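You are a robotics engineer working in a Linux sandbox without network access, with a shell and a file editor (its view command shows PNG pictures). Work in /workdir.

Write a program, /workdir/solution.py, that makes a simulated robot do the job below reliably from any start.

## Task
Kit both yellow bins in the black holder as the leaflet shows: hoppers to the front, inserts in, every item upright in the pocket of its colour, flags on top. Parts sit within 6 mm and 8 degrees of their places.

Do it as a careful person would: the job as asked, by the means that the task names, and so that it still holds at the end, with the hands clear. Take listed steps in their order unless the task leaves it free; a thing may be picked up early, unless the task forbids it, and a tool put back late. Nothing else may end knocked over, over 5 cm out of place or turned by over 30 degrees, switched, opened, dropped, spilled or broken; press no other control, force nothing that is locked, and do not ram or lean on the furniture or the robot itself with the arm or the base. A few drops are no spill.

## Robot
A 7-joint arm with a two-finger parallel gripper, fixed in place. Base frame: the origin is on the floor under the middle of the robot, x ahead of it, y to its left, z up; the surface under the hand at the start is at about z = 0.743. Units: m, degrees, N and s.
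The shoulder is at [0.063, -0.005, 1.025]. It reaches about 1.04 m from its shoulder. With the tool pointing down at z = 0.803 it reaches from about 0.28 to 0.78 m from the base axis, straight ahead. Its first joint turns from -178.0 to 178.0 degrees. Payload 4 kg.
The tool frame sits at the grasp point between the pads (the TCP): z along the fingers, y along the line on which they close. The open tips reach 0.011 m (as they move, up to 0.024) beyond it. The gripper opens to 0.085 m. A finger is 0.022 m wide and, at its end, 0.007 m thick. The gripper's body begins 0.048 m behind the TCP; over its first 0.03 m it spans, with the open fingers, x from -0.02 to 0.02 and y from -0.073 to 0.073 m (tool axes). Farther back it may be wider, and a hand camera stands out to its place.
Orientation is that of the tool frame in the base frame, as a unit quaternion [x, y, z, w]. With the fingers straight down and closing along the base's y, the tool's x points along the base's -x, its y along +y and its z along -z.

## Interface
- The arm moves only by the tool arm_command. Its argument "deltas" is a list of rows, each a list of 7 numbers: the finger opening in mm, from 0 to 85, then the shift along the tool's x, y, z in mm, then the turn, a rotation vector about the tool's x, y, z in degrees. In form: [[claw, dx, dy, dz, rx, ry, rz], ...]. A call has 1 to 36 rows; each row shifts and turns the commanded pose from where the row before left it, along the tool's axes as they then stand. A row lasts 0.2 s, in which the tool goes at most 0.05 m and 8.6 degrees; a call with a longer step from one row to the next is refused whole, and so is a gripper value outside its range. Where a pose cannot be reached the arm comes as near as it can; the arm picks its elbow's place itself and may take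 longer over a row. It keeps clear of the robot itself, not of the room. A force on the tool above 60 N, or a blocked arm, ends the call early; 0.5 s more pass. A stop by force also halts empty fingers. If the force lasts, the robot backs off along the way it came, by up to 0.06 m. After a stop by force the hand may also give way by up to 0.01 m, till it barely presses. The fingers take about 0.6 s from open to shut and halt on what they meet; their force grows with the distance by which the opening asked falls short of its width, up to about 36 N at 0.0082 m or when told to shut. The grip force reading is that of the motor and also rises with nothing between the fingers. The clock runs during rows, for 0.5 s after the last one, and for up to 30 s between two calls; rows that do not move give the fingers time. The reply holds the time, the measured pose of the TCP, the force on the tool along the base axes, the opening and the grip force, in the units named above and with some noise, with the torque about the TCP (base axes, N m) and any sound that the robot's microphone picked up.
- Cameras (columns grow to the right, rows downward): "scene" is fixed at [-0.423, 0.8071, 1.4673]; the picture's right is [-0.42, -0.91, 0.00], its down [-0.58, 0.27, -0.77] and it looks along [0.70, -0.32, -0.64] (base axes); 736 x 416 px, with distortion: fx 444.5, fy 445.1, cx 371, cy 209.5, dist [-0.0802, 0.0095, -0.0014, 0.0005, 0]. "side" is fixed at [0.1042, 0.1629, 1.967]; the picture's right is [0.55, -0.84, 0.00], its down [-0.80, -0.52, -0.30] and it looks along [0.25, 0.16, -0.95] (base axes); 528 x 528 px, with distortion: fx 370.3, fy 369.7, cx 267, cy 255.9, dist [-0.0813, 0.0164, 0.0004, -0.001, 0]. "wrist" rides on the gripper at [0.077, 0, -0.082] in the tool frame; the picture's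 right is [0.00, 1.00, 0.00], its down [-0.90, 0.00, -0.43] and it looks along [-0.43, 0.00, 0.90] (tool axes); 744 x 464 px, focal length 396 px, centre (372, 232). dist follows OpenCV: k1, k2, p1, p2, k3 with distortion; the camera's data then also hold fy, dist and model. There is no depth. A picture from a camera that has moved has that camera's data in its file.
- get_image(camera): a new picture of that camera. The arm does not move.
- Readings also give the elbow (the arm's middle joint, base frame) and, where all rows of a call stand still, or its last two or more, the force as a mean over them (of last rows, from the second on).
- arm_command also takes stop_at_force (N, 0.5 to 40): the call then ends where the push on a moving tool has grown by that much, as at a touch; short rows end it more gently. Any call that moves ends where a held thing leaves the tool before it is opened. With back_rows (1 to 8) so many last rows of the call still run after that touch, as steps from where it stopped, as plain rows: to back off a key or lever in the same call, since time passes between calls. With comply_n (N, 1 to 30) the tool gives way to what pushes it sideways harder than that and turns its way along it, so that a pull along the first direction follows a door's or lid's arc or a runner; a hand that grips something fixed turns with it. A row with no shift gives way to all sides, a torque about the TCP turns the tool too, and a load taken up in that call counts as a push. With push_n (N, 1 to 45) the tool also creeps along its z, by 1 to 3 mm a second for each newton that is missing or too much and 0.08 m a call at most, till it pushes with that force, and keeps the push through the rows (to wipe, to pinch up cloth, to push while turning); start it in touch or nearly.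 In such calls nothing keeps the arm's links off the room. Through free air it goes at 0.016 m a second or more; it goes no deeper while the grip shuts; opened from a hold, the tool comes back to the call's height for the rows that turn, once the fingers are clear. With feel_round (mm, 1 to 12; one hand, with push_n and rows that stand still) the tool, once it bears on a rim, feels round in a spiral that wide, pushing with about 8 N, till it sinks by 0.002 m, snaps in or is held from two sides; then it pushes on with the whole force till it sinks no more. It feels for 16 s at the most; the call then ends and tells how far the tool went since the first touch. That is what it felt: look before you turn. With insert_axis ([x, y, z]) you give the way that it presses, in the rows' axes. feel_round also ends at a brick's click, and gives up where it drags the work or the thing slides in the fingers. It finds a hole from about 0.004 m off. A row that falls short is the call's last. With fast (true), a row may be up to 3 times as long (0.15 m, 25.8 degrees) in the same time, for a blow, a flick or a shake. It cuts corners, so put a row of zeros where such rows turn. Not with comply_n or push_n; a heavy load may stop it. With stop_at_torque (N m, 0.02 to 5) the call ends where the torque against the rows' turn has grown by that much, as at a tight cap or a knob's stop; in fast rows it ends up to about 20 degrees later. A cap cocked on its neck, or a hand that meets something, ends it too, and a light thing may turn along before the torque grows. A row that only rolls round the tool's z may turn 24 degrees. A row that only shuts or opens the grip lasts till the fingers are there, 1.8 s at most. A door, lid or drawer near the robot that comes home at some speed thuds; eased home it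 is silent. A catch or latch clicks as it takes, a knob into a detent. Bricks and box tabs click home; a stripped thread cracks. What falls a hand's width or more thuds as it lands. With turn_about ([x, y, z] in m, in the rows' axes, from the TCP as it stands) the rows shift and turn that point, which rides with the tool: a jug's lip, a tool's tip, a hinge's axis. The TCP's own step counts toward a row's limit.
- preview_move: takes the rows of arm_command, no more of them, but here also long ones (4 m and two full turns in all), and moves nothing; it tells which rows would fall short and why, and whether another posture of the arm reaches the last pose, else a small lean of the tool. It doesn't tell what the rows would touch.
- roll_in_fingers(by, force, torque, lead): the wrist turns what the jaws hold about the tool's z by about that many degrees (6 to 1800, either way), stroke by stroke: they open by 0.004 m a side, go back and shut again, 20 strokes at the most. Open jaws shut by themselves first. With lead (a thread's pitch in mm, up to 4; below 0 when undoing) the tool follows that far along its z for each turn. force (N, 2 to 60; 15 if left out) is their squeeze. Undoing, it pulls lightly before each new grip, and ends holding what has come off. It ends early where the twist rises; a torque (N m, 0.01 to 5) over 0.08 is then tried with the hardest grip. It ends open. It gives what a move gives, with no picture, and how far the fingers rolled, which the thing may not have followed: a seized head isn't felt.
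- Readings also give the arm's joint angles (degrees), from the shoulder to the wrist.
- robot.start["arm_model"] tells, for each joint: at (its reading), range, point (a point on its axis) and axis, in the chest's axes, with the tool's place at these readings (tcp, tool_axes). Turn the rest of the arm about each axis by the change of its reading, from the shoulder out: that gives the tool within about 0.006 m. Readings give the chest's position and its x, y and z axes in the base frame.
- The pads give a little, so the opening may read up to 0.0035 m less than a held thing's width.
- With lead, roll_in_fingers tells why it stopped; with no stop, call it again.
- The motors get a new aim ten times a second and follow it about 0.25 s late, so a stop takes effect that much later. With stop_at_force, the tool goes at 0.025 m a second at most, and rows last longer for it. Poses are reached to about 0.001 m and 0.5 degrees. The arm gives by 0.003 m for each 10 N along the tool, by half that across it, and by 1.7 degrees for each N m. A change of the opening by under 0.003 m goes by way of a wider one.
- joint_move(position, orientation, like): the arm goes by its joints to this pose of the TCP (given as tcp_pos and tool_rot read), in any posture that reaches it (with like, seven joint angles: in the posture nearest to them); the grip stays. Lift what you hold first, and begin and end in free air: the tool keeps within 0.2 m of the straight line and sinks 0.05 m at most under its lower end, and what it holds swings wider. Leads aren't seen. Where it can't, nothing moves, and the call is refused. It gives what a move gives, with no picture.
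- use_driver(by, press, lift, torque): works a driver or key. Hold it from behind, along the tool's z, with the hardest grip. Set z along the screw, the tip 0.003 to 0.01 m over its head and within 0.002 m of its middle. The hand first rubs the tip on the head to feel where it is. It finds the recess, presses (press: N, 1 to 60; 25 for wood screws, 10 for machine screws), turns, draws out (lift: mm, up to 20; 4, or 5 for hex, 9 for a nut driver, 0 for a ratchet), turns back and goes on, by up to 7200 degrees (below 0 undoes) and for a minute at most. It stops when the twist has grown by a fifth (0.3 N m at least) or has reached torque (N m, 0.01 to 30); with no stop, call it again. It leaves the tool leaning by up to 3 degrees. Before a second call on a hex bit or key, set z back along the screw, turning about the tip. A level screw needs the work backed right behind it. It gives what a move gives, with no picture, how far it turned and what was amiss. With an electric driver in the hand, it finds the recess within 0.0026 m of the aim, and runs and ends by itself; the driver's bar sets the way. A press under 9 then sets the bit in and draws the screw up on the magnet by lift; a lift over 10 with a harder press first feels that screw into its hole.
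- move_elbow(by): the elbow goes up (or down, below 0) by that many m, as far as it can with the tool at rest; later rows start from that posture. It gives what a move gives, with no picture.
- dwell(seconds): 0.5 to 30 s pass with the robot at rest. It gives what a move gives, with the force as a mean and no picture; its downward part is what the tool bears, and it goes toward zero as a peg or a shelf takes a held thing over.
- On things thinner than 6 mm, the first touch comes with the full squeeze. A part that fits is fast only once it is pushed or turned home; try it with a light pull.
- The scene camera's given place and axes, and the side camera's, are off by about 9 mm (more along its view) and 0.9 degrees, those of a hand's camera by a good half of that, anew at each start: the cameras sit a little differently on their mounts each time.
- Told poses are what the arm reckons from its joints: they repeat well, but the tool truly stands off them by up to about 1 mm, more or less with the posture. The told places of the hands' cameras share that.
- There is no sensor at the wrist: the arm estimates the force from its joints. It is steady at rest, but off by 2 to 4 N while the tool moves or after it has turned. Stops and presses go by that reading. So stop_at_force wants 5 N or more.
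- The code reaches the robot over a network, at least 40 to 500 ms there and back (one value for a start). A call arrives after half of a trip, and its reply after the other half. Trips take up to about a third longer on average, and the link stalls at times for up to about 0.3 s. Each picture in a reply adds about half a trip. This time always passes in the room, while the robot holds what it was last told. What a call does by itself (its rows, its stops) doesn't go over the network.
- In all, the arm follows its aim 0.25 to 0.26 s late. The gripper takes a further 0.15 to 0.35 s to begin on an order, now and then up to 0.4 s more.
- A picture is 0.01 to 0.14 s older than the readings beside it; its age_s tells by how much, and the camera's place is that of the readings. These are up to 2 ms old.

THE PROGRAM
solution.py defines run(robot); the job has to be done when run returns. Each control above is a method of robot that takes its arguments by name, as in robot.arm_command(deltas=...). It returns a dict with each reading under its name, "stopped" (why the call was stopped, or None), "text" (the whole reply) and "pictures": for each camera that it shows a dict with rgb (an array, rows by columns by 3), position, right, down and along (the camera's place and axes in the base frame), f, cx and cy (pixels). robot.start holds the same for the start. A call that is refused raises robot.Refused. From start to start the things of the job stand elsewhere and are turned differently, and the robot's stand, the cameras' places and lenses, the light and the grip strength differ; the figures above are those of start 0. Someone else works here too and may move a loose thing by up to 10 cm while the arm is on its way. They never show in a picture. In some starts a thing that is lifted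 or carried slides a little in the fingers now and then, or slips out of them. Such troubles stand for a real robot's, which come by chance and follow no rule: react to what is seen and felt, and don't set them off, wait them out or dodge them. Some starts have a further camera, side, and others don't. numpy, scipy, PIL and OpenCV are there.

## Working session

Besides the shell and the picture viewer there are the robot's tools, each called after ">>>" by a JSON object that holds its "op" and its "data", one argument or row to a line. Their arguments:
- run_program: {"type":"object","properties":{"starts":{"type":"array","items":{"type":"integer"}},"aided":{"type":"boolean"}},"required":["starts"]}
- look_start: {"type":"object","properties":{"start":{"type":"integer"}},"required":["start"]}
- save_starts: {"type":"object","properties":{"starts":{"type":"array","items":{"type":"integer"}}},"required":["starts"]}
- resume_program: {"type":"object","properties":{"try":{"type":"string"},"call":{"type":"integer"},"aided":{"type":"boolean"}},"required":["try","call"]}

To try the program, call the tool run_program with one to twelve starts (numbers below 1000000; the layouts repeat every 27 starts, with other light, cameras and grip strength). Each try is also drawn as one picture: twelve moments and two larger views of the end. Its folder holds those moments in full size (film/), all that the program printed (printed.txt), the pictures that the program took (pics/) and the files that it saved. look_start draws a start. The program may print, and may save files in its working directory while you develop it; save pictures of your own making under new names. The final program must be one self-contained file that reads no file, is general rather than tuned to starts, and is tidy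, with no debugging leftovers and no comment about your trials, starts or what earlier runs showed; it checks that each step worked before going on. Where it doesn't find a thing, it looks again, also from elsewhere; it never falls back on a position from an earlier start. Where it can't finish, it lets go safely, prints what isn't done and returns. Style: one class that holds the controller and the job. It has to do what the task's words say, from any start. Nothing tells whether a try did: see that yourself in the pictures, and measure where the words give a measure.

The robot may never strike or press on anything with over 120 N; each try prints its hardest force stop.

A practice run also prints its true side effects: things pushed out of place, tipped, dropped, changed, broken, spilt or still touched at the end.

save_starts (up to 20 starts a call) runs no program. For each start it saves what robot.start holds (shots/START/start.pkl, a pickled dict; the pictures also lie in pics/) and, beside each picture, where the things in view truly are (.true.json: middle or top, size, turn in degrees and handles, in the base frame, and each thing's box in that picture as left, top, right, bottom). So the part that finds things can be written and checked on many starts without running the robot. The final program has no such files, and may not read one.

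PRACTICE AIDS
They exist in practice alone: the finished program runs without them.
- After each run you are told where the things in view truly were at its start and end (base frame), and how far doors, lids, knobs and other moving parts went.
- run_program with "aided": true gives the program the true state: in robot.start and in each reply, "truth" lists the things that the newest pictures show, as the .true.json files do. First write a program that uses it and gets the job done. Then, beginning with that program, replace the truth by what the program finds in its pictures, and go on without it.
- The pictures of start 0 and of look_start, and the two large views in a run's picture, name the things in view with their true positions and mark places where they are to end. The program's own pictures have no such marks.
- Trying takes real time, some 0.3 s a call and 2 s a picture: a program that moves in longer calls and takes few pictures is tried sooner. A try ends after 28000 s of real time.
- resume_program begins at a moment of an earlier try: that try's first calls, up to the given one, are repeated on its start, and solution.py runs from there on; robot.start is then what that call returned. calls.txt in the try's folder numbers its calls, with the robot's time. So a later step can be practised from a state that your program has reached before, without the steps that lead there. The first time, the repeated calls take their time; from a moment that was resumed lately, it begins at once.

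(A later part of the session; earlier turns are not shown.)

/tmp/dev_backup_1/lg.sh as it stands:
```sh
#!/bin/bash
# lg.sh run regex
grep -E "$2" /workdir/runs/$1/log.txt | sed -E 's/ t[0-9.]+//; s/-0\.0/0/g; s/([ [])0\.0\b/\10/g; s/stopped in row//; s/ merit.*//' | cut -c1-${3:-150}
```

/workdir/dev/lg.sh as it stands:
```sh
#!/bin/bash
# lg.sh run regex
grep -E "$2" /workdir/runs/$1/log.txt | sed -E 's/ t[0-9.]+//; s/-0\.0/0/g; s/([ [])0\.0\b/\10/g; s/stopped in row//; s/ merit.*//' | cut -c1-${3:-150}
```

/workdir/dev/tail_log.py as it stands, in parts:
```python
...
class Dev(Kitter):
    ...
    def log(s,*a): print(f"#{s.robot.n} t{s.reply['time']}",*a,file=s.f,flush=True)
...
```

>>> {"op": "run_program", "data": {
  "starts": [3,4,6,8,13,21],
  "aided": true
}}

```text
start 3: the program ran to its end; ended at 974 s after 426 calls; force stops 0; side effects: none; picture: runs/015_start3/film.png
truly, at the start (base frame, m): pocket insert middle [0.238, 0.609, 0.802], turned 45.0 degrees; kit bin middle [0.103, 0.789, 0.803], turned 126.0 degrees; chain spray can middle [0.215, 0.49, 0.804], turned 51.0 degrees; grease cartridge middle [0.487, 0.134, 0.806], turned -118.0 degrees; threadlocker bottle middle [0.569, -0.013, 0.801], turned -38.0 degrees; oil bottle middle [0.15, 0.478, 0.801], turned -67.0 degrees; sensor carton middle [0.625, 0.386, 0.799], turned 0.0 degrees; fuse carton middle [0.245, 0.294, 0.799], turned 145.0 degrees; kit flag middle [0.368, 0.69, 0.767], turned -65.0 degrees; pocket insert middle [0.673, 0.163, 0.802], turned 41.0 degrees; kit bin middle [0.865, 0.02, 0.803], turned 136.0 degrees; safety pin carton middle [0.665, -0.025, 0.799], turned -62.0 degrees; shim carton middle [0.056, 0.504, 0.799], turned -6.0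 degrees; floor anchor middle [0.563, 0.105, 0.811], turned -38.0 degrees; floor anchor middle [0.611, 0.069, 0.811], turned -35.0 degrees; resin cartridge middle [0.188, 0.421, 0.806], turned 117.0 degrees
truly, at the end (base frame, m): pocket insert middle [0.356, 0.402, 0.812], turned -45.0 degrees; kit bin middle [0.347, 0.397, 0.809], turned 135.0 degrees; chain spray can middle [0.383, 0.468, 0.818], turned 113.0 degrees; grease cartridge middle [0.422, 0.428, 0.82], turned 48.0 degrees; threadlocker bottle middle [0.33, 0.428, 0.815], turned 97.0 degrees; oil bottle middle [0.382, 0.375, 0.815], turned -32.0 degrees; sensor carton middle [0.288, 0.375, 0.813], turned 135.0 degrees; fuse carton middle [0.328, 0.336, 0.813], turned -45.0 degrees; kit flag middle [0.355, 0.401, 0.88], turned -45.0 degrees; pocket insert middle [0.476, 0.284, 0.812], turned -45.0 degrees; kit bin middle [0.468, 0.276, 0.809], turned 135.0 degrees; safety pin carton middle [0.504, 0.35, 0.813], turned -45.0 degrees; shim carton middle [0.543, 0.31, 0.813], turned 135.0 degrees; floor anchor middle [0.502, 0.257, 0.819], turned -90.0 degrees; floor anchor middle [0.451, 0.311, 0.819], turned -93.0 degrees; resin cartridge middle [0.411, 0.257, 0.82], turned -32.0 degrees
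white insert: not where it was
Both kits are complete.

start 4: the program ran to its end; ended at 881 s after 424 calls; force stops 0; side effects: none; picture: runs/015_start4/film.png
truly, at the start (base frame, m): pocket insert middle [0.167, 0.609, 0.802], turned 45.0 degrees; kit bin middle [-0.016, 0.736, 0.803], turned 127.0 degrees; chain spray can middle [0.149, 0.468, 0.804], turned 165.0 degrees; grease cartridge middle [0.615, 0.37, 0.806], turned -68.0 degrees; threadlocker bottle middle [0.494, 0.01, 0.801], turned -51.0 degrees; oil bottle middle [0.018, 0.495, 0.801], turned -36.0 degrees; sensor carton middle [0.504, 0.112, 0.799], turned -30.0 degrees; fuse carton middle [0.39, 0.497, 0.799], turned -39.0 degrees; kit flag middle [0.297, 0.688, 0.767], turned -45.0 degrees; pocket insert middle [0.634, 0.156, 0.802], turned 52.0 degrees; kit bin middle [0.755, -0.037, 0.803], turned 147.0 degrees; safety pin carton middle [0.616, 0.028, 0.799], turned -60.0 degrees; shim carton middle [0.088, 0.535, 0.799], turned -18.0 degrees; floor anchor middle [0.411, 0.104, 0.811], turned -55.0 degrees; floor anchor middle [0.447, 0.056, 0.811], turned -52.0 degrees; resin cartridge middle [0.112, 0.354, 0.806], turned -118.0 degrees
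truly, at the end (base frame, m): pocket insert middle [0.284, 0.402, 0.812], turned -45.0 degrees; kit bin middle [0.276, 0.396, 0.809], turned 135.0 degrees; chain spray can middle [0.311, 0.467, 0.818], turned -138.0 degrees; grease cartridge middle [0.35, 0.428, 0.82], turned 30.0 degrees; threadlocker bottle middle [0.258, 0.427, 0.815], turned 88.0 degrees; oil bottle middle [0.31, 0.374, 0.815], turned 1.0 degrees; sensor carton middle [0.217, 0.374, 0.813], turned 135.0 degrees; fuse carton middle [0.255, 0.335, 0.813], turned -45.0 degrees; kit flag middle [0.283, 0.401, 0.88], turned -45.0 degrees; pocket insert middle [0.406, 0.281, 0.812], turned -45.0 degrees; kit bin middle [0.398, 0.274, 0.809], turned 135.0 degrees; safety pin carton middle [0.433, 0.346, 0.813], turned -46.0 degrees; shim carton middle [0.472, 0.307, 0.813], turned 135.0 degrees; floor anchor middle [0.38, 0.306, 0.819], turned -122.0 degrees; floor anchor middle [0.432, 0.254, 0.819], turned -109.0 degrees; resin cartridge middle [0.34, 0.253, 0.82], turned 161.0 degrees
steel anchor: not where it was
Both kits are complete.

start 6: the program ran to its end; ended at 1340 s after 658 calls; force stops 0; side effects: none; picture: runs/015_start6/film.png
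truly, at the start (base frame, m): pocket insert middle [0.202, 0.644, 0.802], turned 45.0 degrees; kit bin middle [0.052, 0.835, 0.803], turned 118.0 degrees; chain spray can middle [0.184, 0.498, 0.804], turned -178.0 degrees; grease cartridge middle [0.275, 0.262, 0.806], turned 142.0 degrees; threadlocker bottle middle [0.552, 0.025, 0.801], turned -71.0 degrees; oil bottle middle [0.103, 0.501, 0.801], turned -53.0 degrees; sensor carton middle [0.582, 0.135, 0.799], turned -51.0 degrees; fuse carton middle [0.341, 0.767, 0.799], turned -65.0 degrees; kit flag middle [0.315, 0.682, 0.767], turned -46.0 degrees; pocket insert middle [0.644, 0.203, 0.802], turned 45.0 degrees; kit bin middle [0.811, 0.047, 0.803], turned -30.0 degrees; safety pin carton middle [0.597, 0.07, 0.799], turned 35.0 degrees; shim carton middle [0.119, 0.565, 0.799], turned -22.0 degrees; floor anchor middle [0.49, 0.143, 0.811], turned -60.0 degrees; floor anchor middle [0.521, 0.091, 0.811], turned -57.0 degrees; resin cartridge middle [0.381, 0.623, 0.806], turned 92.0 degrees
truly, at the end (base frame, m): pocket insert middle [0.316, 0.442, 0.812], turned -44.0 degrees; kit bin middle [0.309, 0.434, 0.809], turned 135.0 degrees; chain spray can middle [0.341, 0.51, 0.818], turned -111.0 degrees; grease cartridge middle [0.381, 0.47, 0.82], turned -141.0 degrees; threadlocker bottle middle [0.289, 0.469, 0.815], turned 63.0 degrees; oil bottle middle [0.342, 0.417, 0.815], turned -4.0 degrees; sensor carton middle [0.249, 0.415, 0.813], turned 136.0 degrees; fuse carton middle [0.289, 0.376, 0.813], turned -44.0 degrees; kit flag middle [0.316, 0.442, 0.88], turned -44.0 degrees; pocket insert middle [0.438, 0.32, 0.812], turned -45.0 degrees; kit bin middle [0.431, 0.311, 0.809],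 turned 135.0 degrees; safety pin carton middle [0.464, 0.387, 0.813], turned -45.0 degrees; shim carton middle [0.504, 0.348, 0.813], turned 135.0 degrees; floor anchor middle [0.412, 0.347, 0.819], turned -122.0 degrees; floor anchor middle [0.464, 0.295, 0.819], turned -109.0 degrees; resin cartridge middle [0.372, 0.293, 0.82], turned -15.0 degrees
yellow bin: it couldn't be set down there
white insert: not where it was
black carton: it couldn't be set down there
black carton: not where it was
brown carton: slipped out of the fingers
Both kits are complete.

start 8: the program ran to its end; ended at 919 s after 429 calls; force stops 0; side effects: none; picture: runs/015_start8/film.png
truly, at the start (base frame, m): pocket insert middle [0.165, 0.548, 0.802], turned 52.0 degrees; kit bin middle [-0.031, 0.711, 0.803], turned 112.0 degrees; chain spray can middle [0.034, 0.488, 0.804], turned -152.0 degrees; grease cartridge middle [0.513, 0.125, 0.806], turned 19.0 degrees; threadlocker bottle middle [0.577, 0.037, 0.801], turned -59.0 degrees; oil bottle middle [0.054, 0.428, 0.801], turned -24.0 degrees; sensor carton middle [0.59, 0.312, 0.799], turned 19.0 degrees; fuse carton middle [0.342, 0.731, 0.799], turned -54.0 degrees; kit flag middle [0.333, 0.566, 0.767], turned -54.0 degrees; pocket insert middle [0.644, 0.139, 0.802], turned 43.0 degrees; kit bin middle [0.791, -0.033, 0.803], turned 124.0 degrees; safety pin carton middle [0.576, -0.08, 0.799], turned -42.0 degrees; shim carton middle [0.448, 0.55, 0.799], turned 85.0 degrees; floor anchor middle [0.459, 0.047, 0.811], turned -46.0 degrees; floor anchor middle [0.501, 0.005, 0.811], turned -43.0 degrees; resin cartridge middle [0.223, 0.243, 0.806], turned 160.0 degrees
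truly, at the end (base frame, m): pocket insert middle [0.321, 0.368, 0.812], turned -45.0 degrees; kit bin middle [0.311, 0.36, 0.809], turned 135.0 degrees; chain spray can middle [0.348, 0.434, 0.818], turned -103.0 degrees; grease cartridge middle [0.387, 0.394, 0.82], turned 146.0 degrees; threadlocker bottle middle [0.295, 0.393, 0.815], turned 84.0 degrees; oil bottle middle [0.346, 0.341, 0.815], turned 15.0 degrees; sensor carton middle [0.254, 0.342, 0.813], turned 135.0 degrees; fuse carton middle [0.293, 0.301, 0.813], turned 135.0 degrees; kit flag middle [0.321, 0.367, 0.88], turned -45.0 degrees; pocket insert middle [0.441, 0.247, 0.812], turned -45.0 degrees; kit bin middle [0.433, 0.24, 0.809], turned 135.0 degrees; safety pin carton middle [0.468, 0.314, 0.813], turned -45.0 degrees; shim carton middle [0.508, 0.274, 0.813], turned -45.0 degrees; floor anchor middle [0.467, 0.221, 0.819], turned -96.0 degrees; floor anchor middle [0.416, 0.273, 0.819], turned -85.0 degrees; resin cartridge middle [0.375, 0.22, 0.82], turned 52.0 degrees
Both kits are complete.

start 13: the program ran to its end; ended at 1020 s after 455 calls; force stops 0; side effects: none; picture: runs/015_start13/film.png
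truly, at the start (base frame, m): pocket insert middle [0.301, 0.46, 0.802], turned 41.0 degrees; kit bin middle [0.118, 0.639, 0.803], turned 118.0 degrees; chain spray can middle [0.494, 0.458, 0.804], turned 154.0 degrees; grease cartridge middle [0.601, 0.029, 0.806], turned -56.0 degrees; threadlocker bottle middle [0.684, -0.118, 0.801], turned -45.0 degrees; oil bottle middle [0.179, 0.325, 0.801], turned -21.0 degrees; sensor carton middle [0.704, -0.061, 0.799], turned 142.0 degrees; fuse carton middle [0.229, 0.388, 0.799], turned 102.0 degrees; kit flag middle [0.439, 0.544, 0.767], turned -39.0 degrees; pocket insert middle [0.75, 0.034, 0.802], turned 46.0 degrees; kit bin middle [0.921, -0.138, 0.803], turned 144.0 degrees; safety pin carton middle [0.724, 0.196, 0.799], turned 126.0 degrees; shim carton middle [0.054, 0.411, 0.799], turned -25.0 degrees; floor anchor middle [0.575, -0.059, 0.811], turned -57.0 degrees; floor anchor middle [0.609, -0.109, 0.811], turned -54.0 degrees; resin cartridge middle [0.221, 0.263, 0.806], turned 52.0 degrees
truly, at the end (base frame, m): pocket insert middle [0.424, 0.265, 0.812], turned -45.0 degrees; kit bin middle [0.417, 0.256, 0.809], turned 135.0 degrees; chain spray can middle [0.449, 0.331, 0.818], turned 54.0 degrees; grease cartridge middle [0.49, 0.292, 0.82], turned -79.0 degrees; threadlocker bottle middle [0.397, 0.29, 0.815], turned -94.0 degrees; oil bottle middle [0.45, 0.239, 0.815], turned -141.0 degrees; sensor carton middle [0.358, 0.238, 0.813], turned 135.0 degrees; fuse carton middle [0.397, 0.199, 0.813], turned -45.0 degrees; kit flag middle [0.423, 0.265, 0.88], turned 135.0 degrees; pocket insert middle [0.546, 0.144, 0.812], turned -45.0 degrees; kit bin middle [0.539, 0.135, 0.809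], turned 135.0 degrees; safety pin carton middle [0.572, 0.21, 0.813], turned -45.0 degrees; shim carton middle [0.612, 0.171, 0.813], turned 135.0 degrees; floor anchor middle [0.573, 0.118, 0.819], turned -97.0 degrees; floor anchor middle [0.52, 0.17, 0.819], turned -87.0 degrees; resin cartridge middle [0.479, 0.117, 0.82], turned -49.0 degrees
yellow bin: not where it was
Both kits are complete.

start 21: the program ran to its end; ended at 1016 s after 434 calls; force stops 0; side effects: none; picture: runs/015_start21/film.png
truly, at the start (base frame, m): pocket insert middle [0.344, 0.503, 0.802], turned 45.0 degrees; kit bin middle [0.117, 0.631, 0.803], turned -30.0 degrees; chain spray can middle [0.333, 0.353, 0.804], turned 176.0 degrees; grease cartridge middle [0.596, 0.398, 0.806], turned 34.0 degrees; threadlocker bottle middle [0.708, -0.098, 0.801], turned -64.0 degrees; oil bottle middle [0.22, 0.362, 0.801], turned -48.0 degrees; sensor carton middle [0.778, 0.211, 0.799], turned -169.0 degrees; fuse carton middle [0.277, 0.401, 0.799], turned -56.0 degrees; kit flag middle [0.54, 0.484, 0.767], turned -41.0 degrees; pocket insert middle [0.793, 0.033, 0.802], turned 50.0 degrees; kit bin middle [0.951, -0.129, 0.803], turned -30.0 degrees; safety pin carton middle [0.748, -0.133, 0.799], turned -156.0 degrees; shim carton middle [0.186, 0.41, 0.799], turned 17.0 degrees; floor anchor middle [0.623, -0.001, 0.811], turned -60.0 degrees; floor anchor middle [0.654, -0.053, 0.811], turned -57.0 degrees; resin cartridge middle [0.28, 0.292, 0.806], turned -97.0 degrees
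truly, at the end (base frame, m): pocket insert middle [0.46, 0.301, 0.812], turned -45.0 degrees; kit bin middle [0.452, 0.292, 0.809], turned 135.0 degrees; chain spray can middle [0.488, 0.368, 0.818], turned 43.0 degrees; grease cartridge middle [0.527, 0.328, 0.82], turned -55.0 degrees; threadlocker bottle middle [0.434, 0.328, 0.815], turned -82.0 degrees; oil bottle middle [0.486, 0.275, 0.815], turned -167.0 degrees; sensor carton middle [0.394, 0.275, 0.813], turned 134.0 degrees; fuse carton middle [0.434, 0.235, 0.813], turned 135.0 degrees; kit flag middle [0.46, 0.301, 0.88], turned -46.0 degrees; pocket insert middle [0.582, 0.18, 0.812], turned -45.0 degrees; kit bin middle [0.574, 0.171, 0.809], turned 135.0 degrees; safety pin carton middle [0.61, 0.246, 0.813], turned 135.0 degrees; shim carton middle [0.65, 0.207, 0.813], turned -45.0 degrees; floor anchor middle [0.556, 0.206, 0.819], turned -113.0 degrees; floor anchor middle [0.609, 0.154, 0.819], turned -100.0 degrees; resin cartridge middle [0.516, 0.154, 0.82], turned -141.0 degrees
black carton: slipped out of the fingers
Both kits are complete.
```

```bash
cd /workdir/dev; cp -r /workdir/dev /tmp/dev_backup_2; for s in 3 4 6 13 21; do echo == $s; grep -E -B2 "LOSE|SLIP" ../runs/015_start$s/log.txt | grep -v "^--" | sed -E 's/ t[0-9.]+//; s/-0\.0/0/g; s/([ [])0\.0\b/\10/g; s/ merit.*//' | cut -c1-140; done; grep -c REFUSED ../runs/015*/log.txt; grep -h SURVEY ../runs/015*/log.txt; ls ../runs/015_start6/film
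```

```text
== 3
#85 move pick True  [0.4 -0.5 -0.4 0 -0.1 -0.3] F [-0.1, -2.3, 1.5] 35.7
#86 fit confirm white insert 0.03 moved [1.4 0.3 0 0 0 0.3] err [63.1 -39.3 1.1 1.3 0 0]
#86 LOSE confirm white insert [62.3 -40.5 1.1 1.0 0 0]
== 4
#264 move pick True  [-0.6 0.5 -0.2 -0.1 0 -0.2] F [-0.7, -0.6, -0.1] 29.6
#265 fit confirm steel anchor 0.28 moved [0.7 -0.1 0 0 0 -0.3] err [5.3 17.5 0.9 0 0 0]
#265 LOSE confirm steel anchor [4.6 17.6 0.9 0 0 0]
== 6
#196 move pick True  [0.3 -0.2 0.7 0.1 0.3 0.1] F [0.9, -1.9, 0.9] 35.7
#197 fit confirm white insert 0.08 moved [2.4 5.6 0 0 0 0.7] err [37.7 -50.3 0.9 -0.3 0 0]
#197 LOSE confirm white insert [39.9 -56.0 0.9 -1.0 0 0]
#418 move pick True  [-0.7 0.4 0 -0.1 0 0] F [0.2, 3.0, 0.3] 58.1
#419 fit confirm black carton 0.94 moved [-1.4 0.3 0 0 0 0.1] err [-0.7 -0.3 0.4 -0.4 0 0]
#419 LOSE confirm black carton [-0.4 -1.6 0.4 -0.6 0 0]
#556 fit confirm brown carton 0.96 moved [0.2 -0.2 0 0 0 0] err [-1.9 0.3 0.4 0.5 0 0]
#557 fingers 21 28.1 24.5 
#558 LOSE read brown carton [-1.4 0.7 50.6 0.6 0.3 0]
#559 SLIP brown carton stopped in row 6: the held thing left the tool; the commanded pose is now the measured one tool [595.  71. 902.] []
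== 13
#26 move pick True  [-0.1 0.2 -0.1 0 -0.1 0] F [1.8, 1.3, -0.9] 28.9
#27 fit confirm yellow bin 0.02 moved [-2.2 -0.3 0 0 0 0.9] err [51.8 10.2 -0.9 0.1 0 0]
#27 LOSE confirm yellow bin [53.0 8.6 -0.9 -0.8 0 0]
#216 move put True  [0 0 -0.2 0.1 0 0.2] F [-1.8, -1.9, 2.4] 45.6
#217 fit put blue can 0.27 moved [-0.4 -0.5 0 0 0 0] err [0.6 0.4 -1.0 0 0 0]
#217 LOSE put blue can [0.6 0.4 -1.0 0 0 0]
== 21
#232 move pick True  [0.3 -0.1 -0.6 0 0 0] F [-2.4, 0.5, 0.9] 28.0
#233 move pick True  [1.2 0.2 0.8 0.3 -0.2 0.4] F [0.2, 0.9, -0.8] 28.0
#234 LOSE read black carton [38.6 -27.3 164.4 -32.4 0.2 0]
#235 SLIP black carton the held thing left the tool; the commanded pose is now the measured one tool [ 316.  374. 1016.] []
../runs/015_start13/log.txt:0
../runs/015_start21/log.txt:0
../runs/015_start3/log.txt:0
../runs/015_start4/log.txt:0
../runs/015_start6/log.txt:0
../runs/015_start8/log.txt:0
#22 t52.9 SURVEY [ 6.38 -5.72 -6.41  0.14  0.1   0.17] 738.9 missing [] real 110
#23 t57.0 SURVEY [ 7.85 -2.95 -3.41 -0.05  0.44 -0.16] 739.9 missing [] real 108
#21 t59.2 SURVEY [-1.01  0.12  1.45 -0.24  0.17  0.16] 740.6 missing [] real 107
#20 t56.0 SURVEY [ 1.39  2.28 -1.57 -0.41 -0.13 -0.03] 740.9 missing [] real 118
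#20 t50.1 SURVEY [-4.4   0.97  0.25  0.69  0.12 -0.14] 740.4 missing [] real 107
#20 t56.0 SURVEY [-1.82 -0.43  1.49 -0.    0.55 -0.3 ] 740.3 missing [] real 109
00_0s.png
01_48s.png
02_117s.png
03_155s.png
04_226s.png
05_324s.png
06_457s.png
07_631s.png
08_875s.png
09_1029s.png
10_1207s.png
11_1340s.png
```

View /workdir/runs/015_start6/film.png

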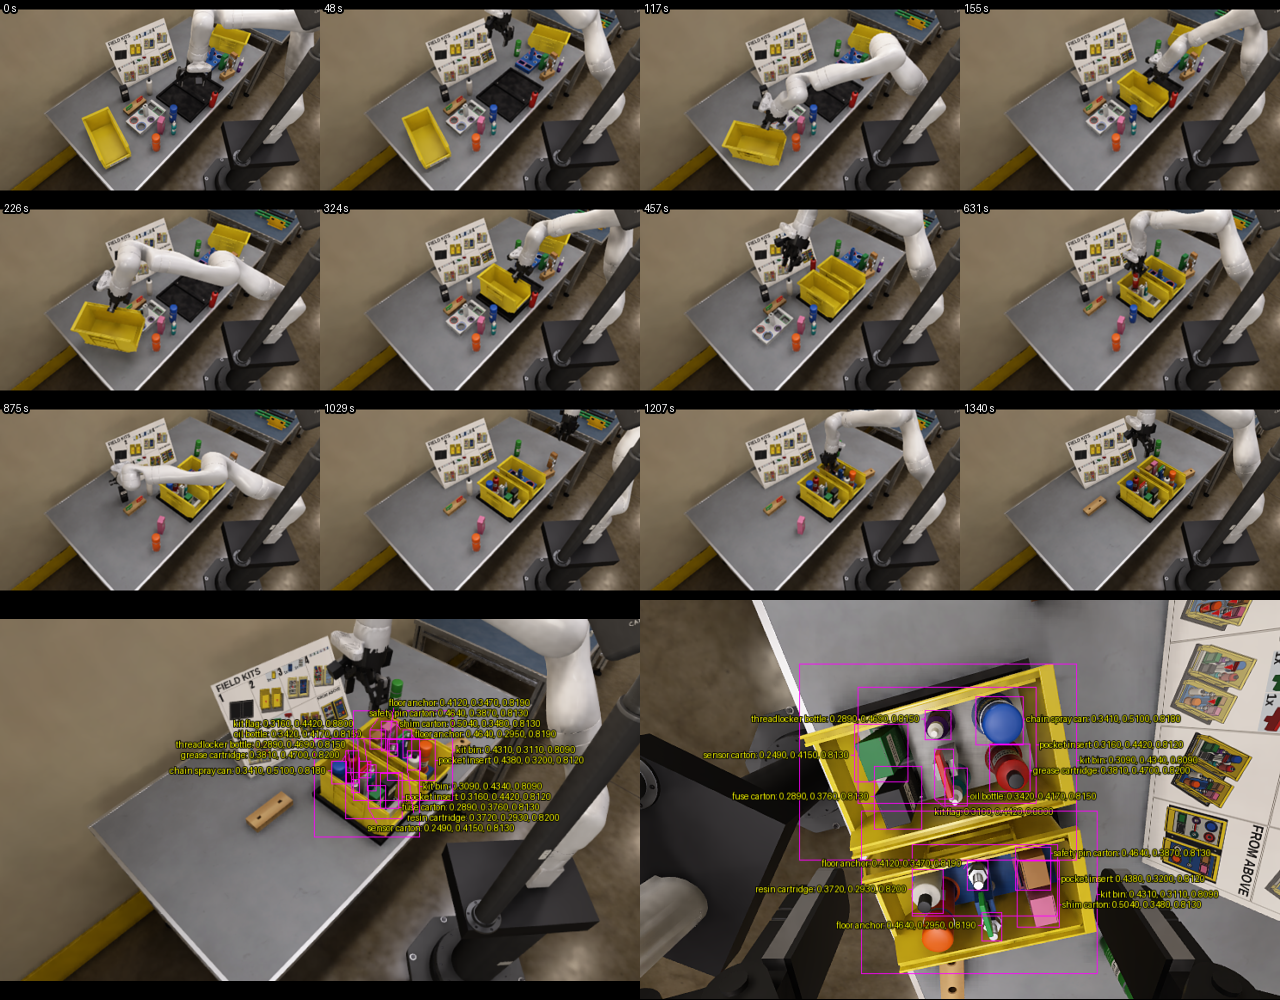

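```bash
cd /workdir/dev; cat > rg.sh <<'E'
#!/bin/bash
# rg.sh run from to regex
awk -v a=$2 -v b=$3 '{n=substr($1,2)+0; if(n>=a&&n<=b)print}' /workdir/runs/$1/log.txt | grep -E "${4:-.}" | sed -E 's/ t[0-9.]+//; s/-0\.0/0/g; s/([ [])0\.0\b/\10/g; s/stopped in row//; s/ merit.*//; s/,//g' | cut -c1-135
E
chmod +x rg.sh; ./lg.sh 015_start6 "PICK (yellow|black)|SAY"; ./rg.sh 015_start6 50 78; ./rg.sh 015_start6 350 378
```

```text
#20 PICK yellow bin tilt 30 at [ 66. -46.] w 11 len 24 lean 0 final False
#40 PICK yellow bin tilt 20 at [ 66. -12.] w 11 len 24 lean 0 final True
#131 SAY yellow bin: it couldn't be set down there
#132 PICK yellow bin tilt 10 at [ 66. -46.] w 11 len 24 lean 0 final True
#172 PICK yellow bin tilt 0 at [66. 22.] w 11 len 24 lean 0 final True
#197 SAY white insert: not where it was
#347 PICK black carton tilt 45 at [-4.  0.] w 28 len 18 lean 0 final True
#412 SAY black carton: it couldn't be set down there
#413 PICK black carton tilt 45 at [-0. -3.] w 40 len 18 lean 0 final False
#419 SAY black carton: not where it was
#429 PICK black carton tilt 45 at [-0. -3.] w 40 len 18 lean 0 final False
#449 PICK black carton tilt 0 at [-0. -0.] w 28 len 18 lean 0 final True
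#559 SAY brown carton: slipped out of the fingers
#658 SAY Both kits are complete.
#50 move pick True  [0.7 -0.2 -0.1 0.2 0.3 -0.1] F [0.3 1.6 -2.6] 11.8
#52 fit aim yellow bin 0.77 moved [3.3 -3.2 -2.6 -1.1 -1.6 0.1] err [-1.5 -2.0 5.0 0.2 3.4 2.0]
#52 fit aim black holder 0.91 moved [-0.2 0.5 0 0 0 0] err 
#53 move lower True  [0.3 0.2 -0.2 -0.1 0.2 0] F [-0.6 -2.0 -3.6] 11.8
#54 fit aim yellow bin 0.81 moved [0 0 -0.2 0.1 0 -0.1] err [-1.8 -2.2 5.1 -0.1 0.3 1.0]
#54 fit aim black holder 0.91 moved [0.4 -0.4 0 0 0 0] err 
#55 move lower True  [0.1 0.4 -0.2 -0.1 0.2 0] F [-0.8 0.7 -1.3] 11.8
#56 move lower False  9: force [0.5 1.4 8.5 0 0.1 0] F [1.9 -0.3 0.1] 11.8
#57 move put True  [-0.2 -0.4 -0.3 0 -0.1 0] F [1.1 -1.1 -2.7] 11.8
#58 move put True  [0.6 0 0.1 0.2 0 0] F [1.5 0.3 -3.2] 11.8
#59 fit aim yellow bin 0.82 moved [0.3 -1.0 -0.5 -0.3 -0.2 0] err [-1.8 -2.5 4.6 0.1 3.5 3.0]
#59 fit aim black holder 0.89 moved [-0.1 -0.1 0 0 0 0] err 
#60 move lower True  [0.1 -0.3 -0.4 -0.2 -0.1 0.1] F [0.8 -0.9 -1.9] 11.8
#61 fit aim yellow bin 0.8 moved [0 0 -0.1 0.1 0 0] err [-1.5 -2.5 5.1 -0.1 0.2 1.0]
#61 fit aim black holder 0.89 moved [0.1 -0.1 0 0 0 0] err 
#62 move lower True  [-0.2 -0.5 0.1 -0.1 0.2 0.1] F [-1.0 0.6 -2.2] 11.8
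#63 move lower False  10: force [0.7 1.1 7.8 0.3 0 -0.3] F [0.3 -0.7 -0.7] 11.8
#64 move put True  [0 0 0.6 0 -0.3 0] F [0.5 0.1 -3.2] 11.8
#65 move put True  [-0.4 -0.3 -0.9 -0.1 0.1 0] F [-0.4 0.5 -1.3] 11.8
#66 fit aim yellow bin 0.79 moved [0.3 -0.5 -0.4 -0.2 -0.2 0] err [-1.6 -1.9 5.1 0 3.9 3.0]
#66 fit aim black holder 0.89 moved [0 0 0 0 0 0] err 
#67 move lower True  [0.5 0.2 -0.1 -0.2 -0.1 0.1] F [0.2 -0.9 -2.8] 11.8
#68 fit aim yellow bin 0.78 moved [0 0 -0.1 0 0 0] err [-2.2 -2.9 4.3 -0.1 0.2 1.0]
#68 fit aim black holder 0.91 moved [0.1 -0.1 0 0 0 0] err 
#69 move lower True  [-0.2 0.4 1.0 -0.2 -0.1 0.1] F [1.1 0.9 -1.4] 11.8
#70 move lower False  10: force [0.5 1.2 7.6 0.6 0.5 -0.3] F [1.3 -1.2 -2.6] 11.8
#71 move put True  [0.2 0.1 0.4 0 -0.3 0] F [-0.9 0.4 -4.2] 11.8
#72 move put True  [-0.3 0.1 0.5 0.2 -0.2 0] F [-1.0 0 -4.0] 11.8
#73 fit aim yellow bin 0.8 moved [0.2 -1.1 -0.3 -0.5 -0.1 0] err [-1.4 -2.5 4.2 0.2 4.2 3.0]
#73 fit aim black holder 0.91 moved [0.1 -0.2 0 0 0 0] err 
#74 move lower True  [0.4 -0.5 -0.8 -0.1 0.1 0.1] F [-0.1 0.4 -1.9] 11.8
#75 fit aim yellow bin 0.8 moved [0 0.1 0 0 0 0] err [-1.4 -2.9 4.9 -0.1 0 1.0]
#75 fit aim black holder 0.91 moved [0 0.3 0 0 0 0] err 
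#76 move lower True  [0.7 0.3 -0.1 -0.1 0.1 0.1] F [0.7 -1.6 -1.6] 11.8
#77 move lower False  9: force [4.2 -3.2 9.1 0.2 0.3 0.3] F [1.6 0 -0.4] 11.8
#78 move put True  [-0.9 0.1 -0.2 -0.2 0.3 0] F [0.9 1.3 -2.4] 11.8
#350 fit confirm black carton 0.93 moved [0.1 0.2 0 0 0 1.0] err [-0.9 0 0.4 0.3 0 0]
#351 move pick True  [0.1 0.6 0.5 -0.3 0.2 0.2] F [2.1 -2.8 1.1] 46.0
#352 fit confirm black carton 0.96 moved [-0.2 -0.2 0 0 0 0] err [-0.7 -0.2 0.4 0.3 0 0]
#353 move pick True  [0 -0.5 -0.4 0.1 0.2 -0.1] F [0 0.6 -0.3] 46.0
#354 fit confirm black carton 0.95 moved [-0.2 -0.1 0 0 0 0] err [-0.5 -0.3 0.4 0.3 0 0]
#355 fingers 21 28.1 24.0 
#356 move pick True  [-0.3 0.4 -0.4 -0.1 -0.1 0] F [-1.0 0.5 -0.8] 28.1
#357 move pick True  [-0.6 0.4 -0.1 0.1 0 -0.3] F [-1.3 -0.5 0.1] 28.1
#360 fit aim black carton 0.91 moved [-1.7 0 -2.7 0 0.2 0] err [-3.7 2.7 -0.3 -0.3 0.7 4.0]
#360 fit aim white insert 0.89 moved [-0.2 0 0 0 0 0.1] err [-1.8 -0.7 0.5 -0.3 0 0]
#361 move lower True  [0.3 -0.5 0 0 0.2 0.1] F [0.7 -0.7 -0.4] 28.1
#362 fit aim black carton 0.89 moved [0.4 0 0.2 0 -0.1 0] err [-3.9 2.0 -0.4 -0.3 0.3 4.0]
#362 fit aim white insert 0.9 moved [0.2 0.3 0 0 0 -0.1] err [-1.4 -0.7 0.5 -0.4 0 0]
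#363 move lower True  [0.1 0.3 0.5 0.2 0.2 -0.1] F [0.4 -0.8 -0.4] 28.1
#364 move lower False  7: force [0 0.6 25.4 -0.1 0.1 -0.1] F [-0.7 0.2 -0.4] 28.1
#365 move put True  [0.1 0 -0.4 0 -0.1 0] F [-0.1 0.1 -0.9] 28.1
#366 move put True  [0.1 -0.2 0.7 0.2 0 0.1] F [-0.6 0.1 -1.3] 28.1
#367 fit aim black carton 0.91 moved [-0.1 0 -0.5 0 0 0] err [-4.7 2.5 -1.0 -0.4 0.6 4.0]
#367 fit aim white insert 0.89 moved [-0.4 -0.3 0 0 0 0.1] err [-1.9 -0.7 0.5 -0.3 0 0]
#368 move lower True  [-0.2 -0.1 -0.8 -0.1 0 -0.1] F [-0.7 -0.1 -0.8] 28.1
#369 fit aim black carton 0.9 moved [0.5 0 0.6 0 -0.2 0] err [-3.8 2.3 -0.7 -0.3 0.3 4.0]
#369 fit aim white insert 0.9 moved [0.4 0.4 0 0 0 0] err [-1.4 -0.7 0.5 -0.4 0 0]
#370 move lower True  [-0.6 0.2 0.2 -0.1 0 -0.2] F [0.1 1.1 -0.3] 28.1
#371 move lower False  6: force [0.4 0.4 24.7 -0.1 -0.1 -0.1] F [-0.2 -0.4 0.6] 28.1
#372 move put True  [0 -0.6 -0.3 0 0.1 0.1] F [0.6 -0.1 -1.1] 28.1
#373 move put True  [-1.0 -0.2 0.5 0.2 0.1 0.1] F [2.2 0.1 -1.1] 28.1
#374 fit aim black carton 0.91 moved [0 0 -0.1 0 0 0] err [-4.7 2.3 -1.2 -0.4 0.5 4.0]
#374 fit aim white insert 0.91 moved [-0.3 -0.4 0 0 0 0.1] err [-1.9 -0.7 0.5 -0.3 0 0]
#375 move lower True  [0.1 0.2 -0.8 0.1 -0.4 0.3] F [-0.9 -1.0 0.2] 28.1
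#376 fit aim black carton 0.91 moved [0.6 0 0.7 0 -0.2 0.1] err [-3.7 2.1 -0.6 -0.3 0.3 4.0]
#376 fit aim white insert 0.94 moved [0.3 0 0 0 0 -0.1] err [-1.6 -0.9 0.5 -0.4 0 0]
#377 move lower True  [0.1 -0.3 0.5 -0.1 0 -0.1] F [-0.3 0.1 -1.1] 28.1
#378 move lower False  7: force [-0.4 0.4 24.9 -0.1 0 -0.1] F [0.2 0.3 1.9] 28.1
```

```bash
cd /workdir/dev; ls; wc -l p*.py tail_log.py
```

```text
ba.py
base.py
build.sh
common.py
cstat.py
devlib.py
dims.py
geo.py
inh.py
l1.txt
l2.txt
lay.py
layouts
lg.sh
m.png
m1.png
meas.py
mont.py
offline.py
p1_head.py
p2_motion.py
p3_vision.py
p4_job.py
prof.py
rect.py
rg.sh
sub.py
t1.py
t10.py
t2.py
t3.py
t4.py
t5.py
t6.py
t7.py
t7b.py
t8.py
t9.py
tab.py
tail_bin.py
tail_data.py
tail_log.py
tail_survey.py
vw.py
z_scene.png
z_side.png
  267 p1_head.py
  160 p2_motion.py
  314 p3_vision.py
  384 p4_job.py
   29 prof.py
   53 tail_log.py
 1207 total
```

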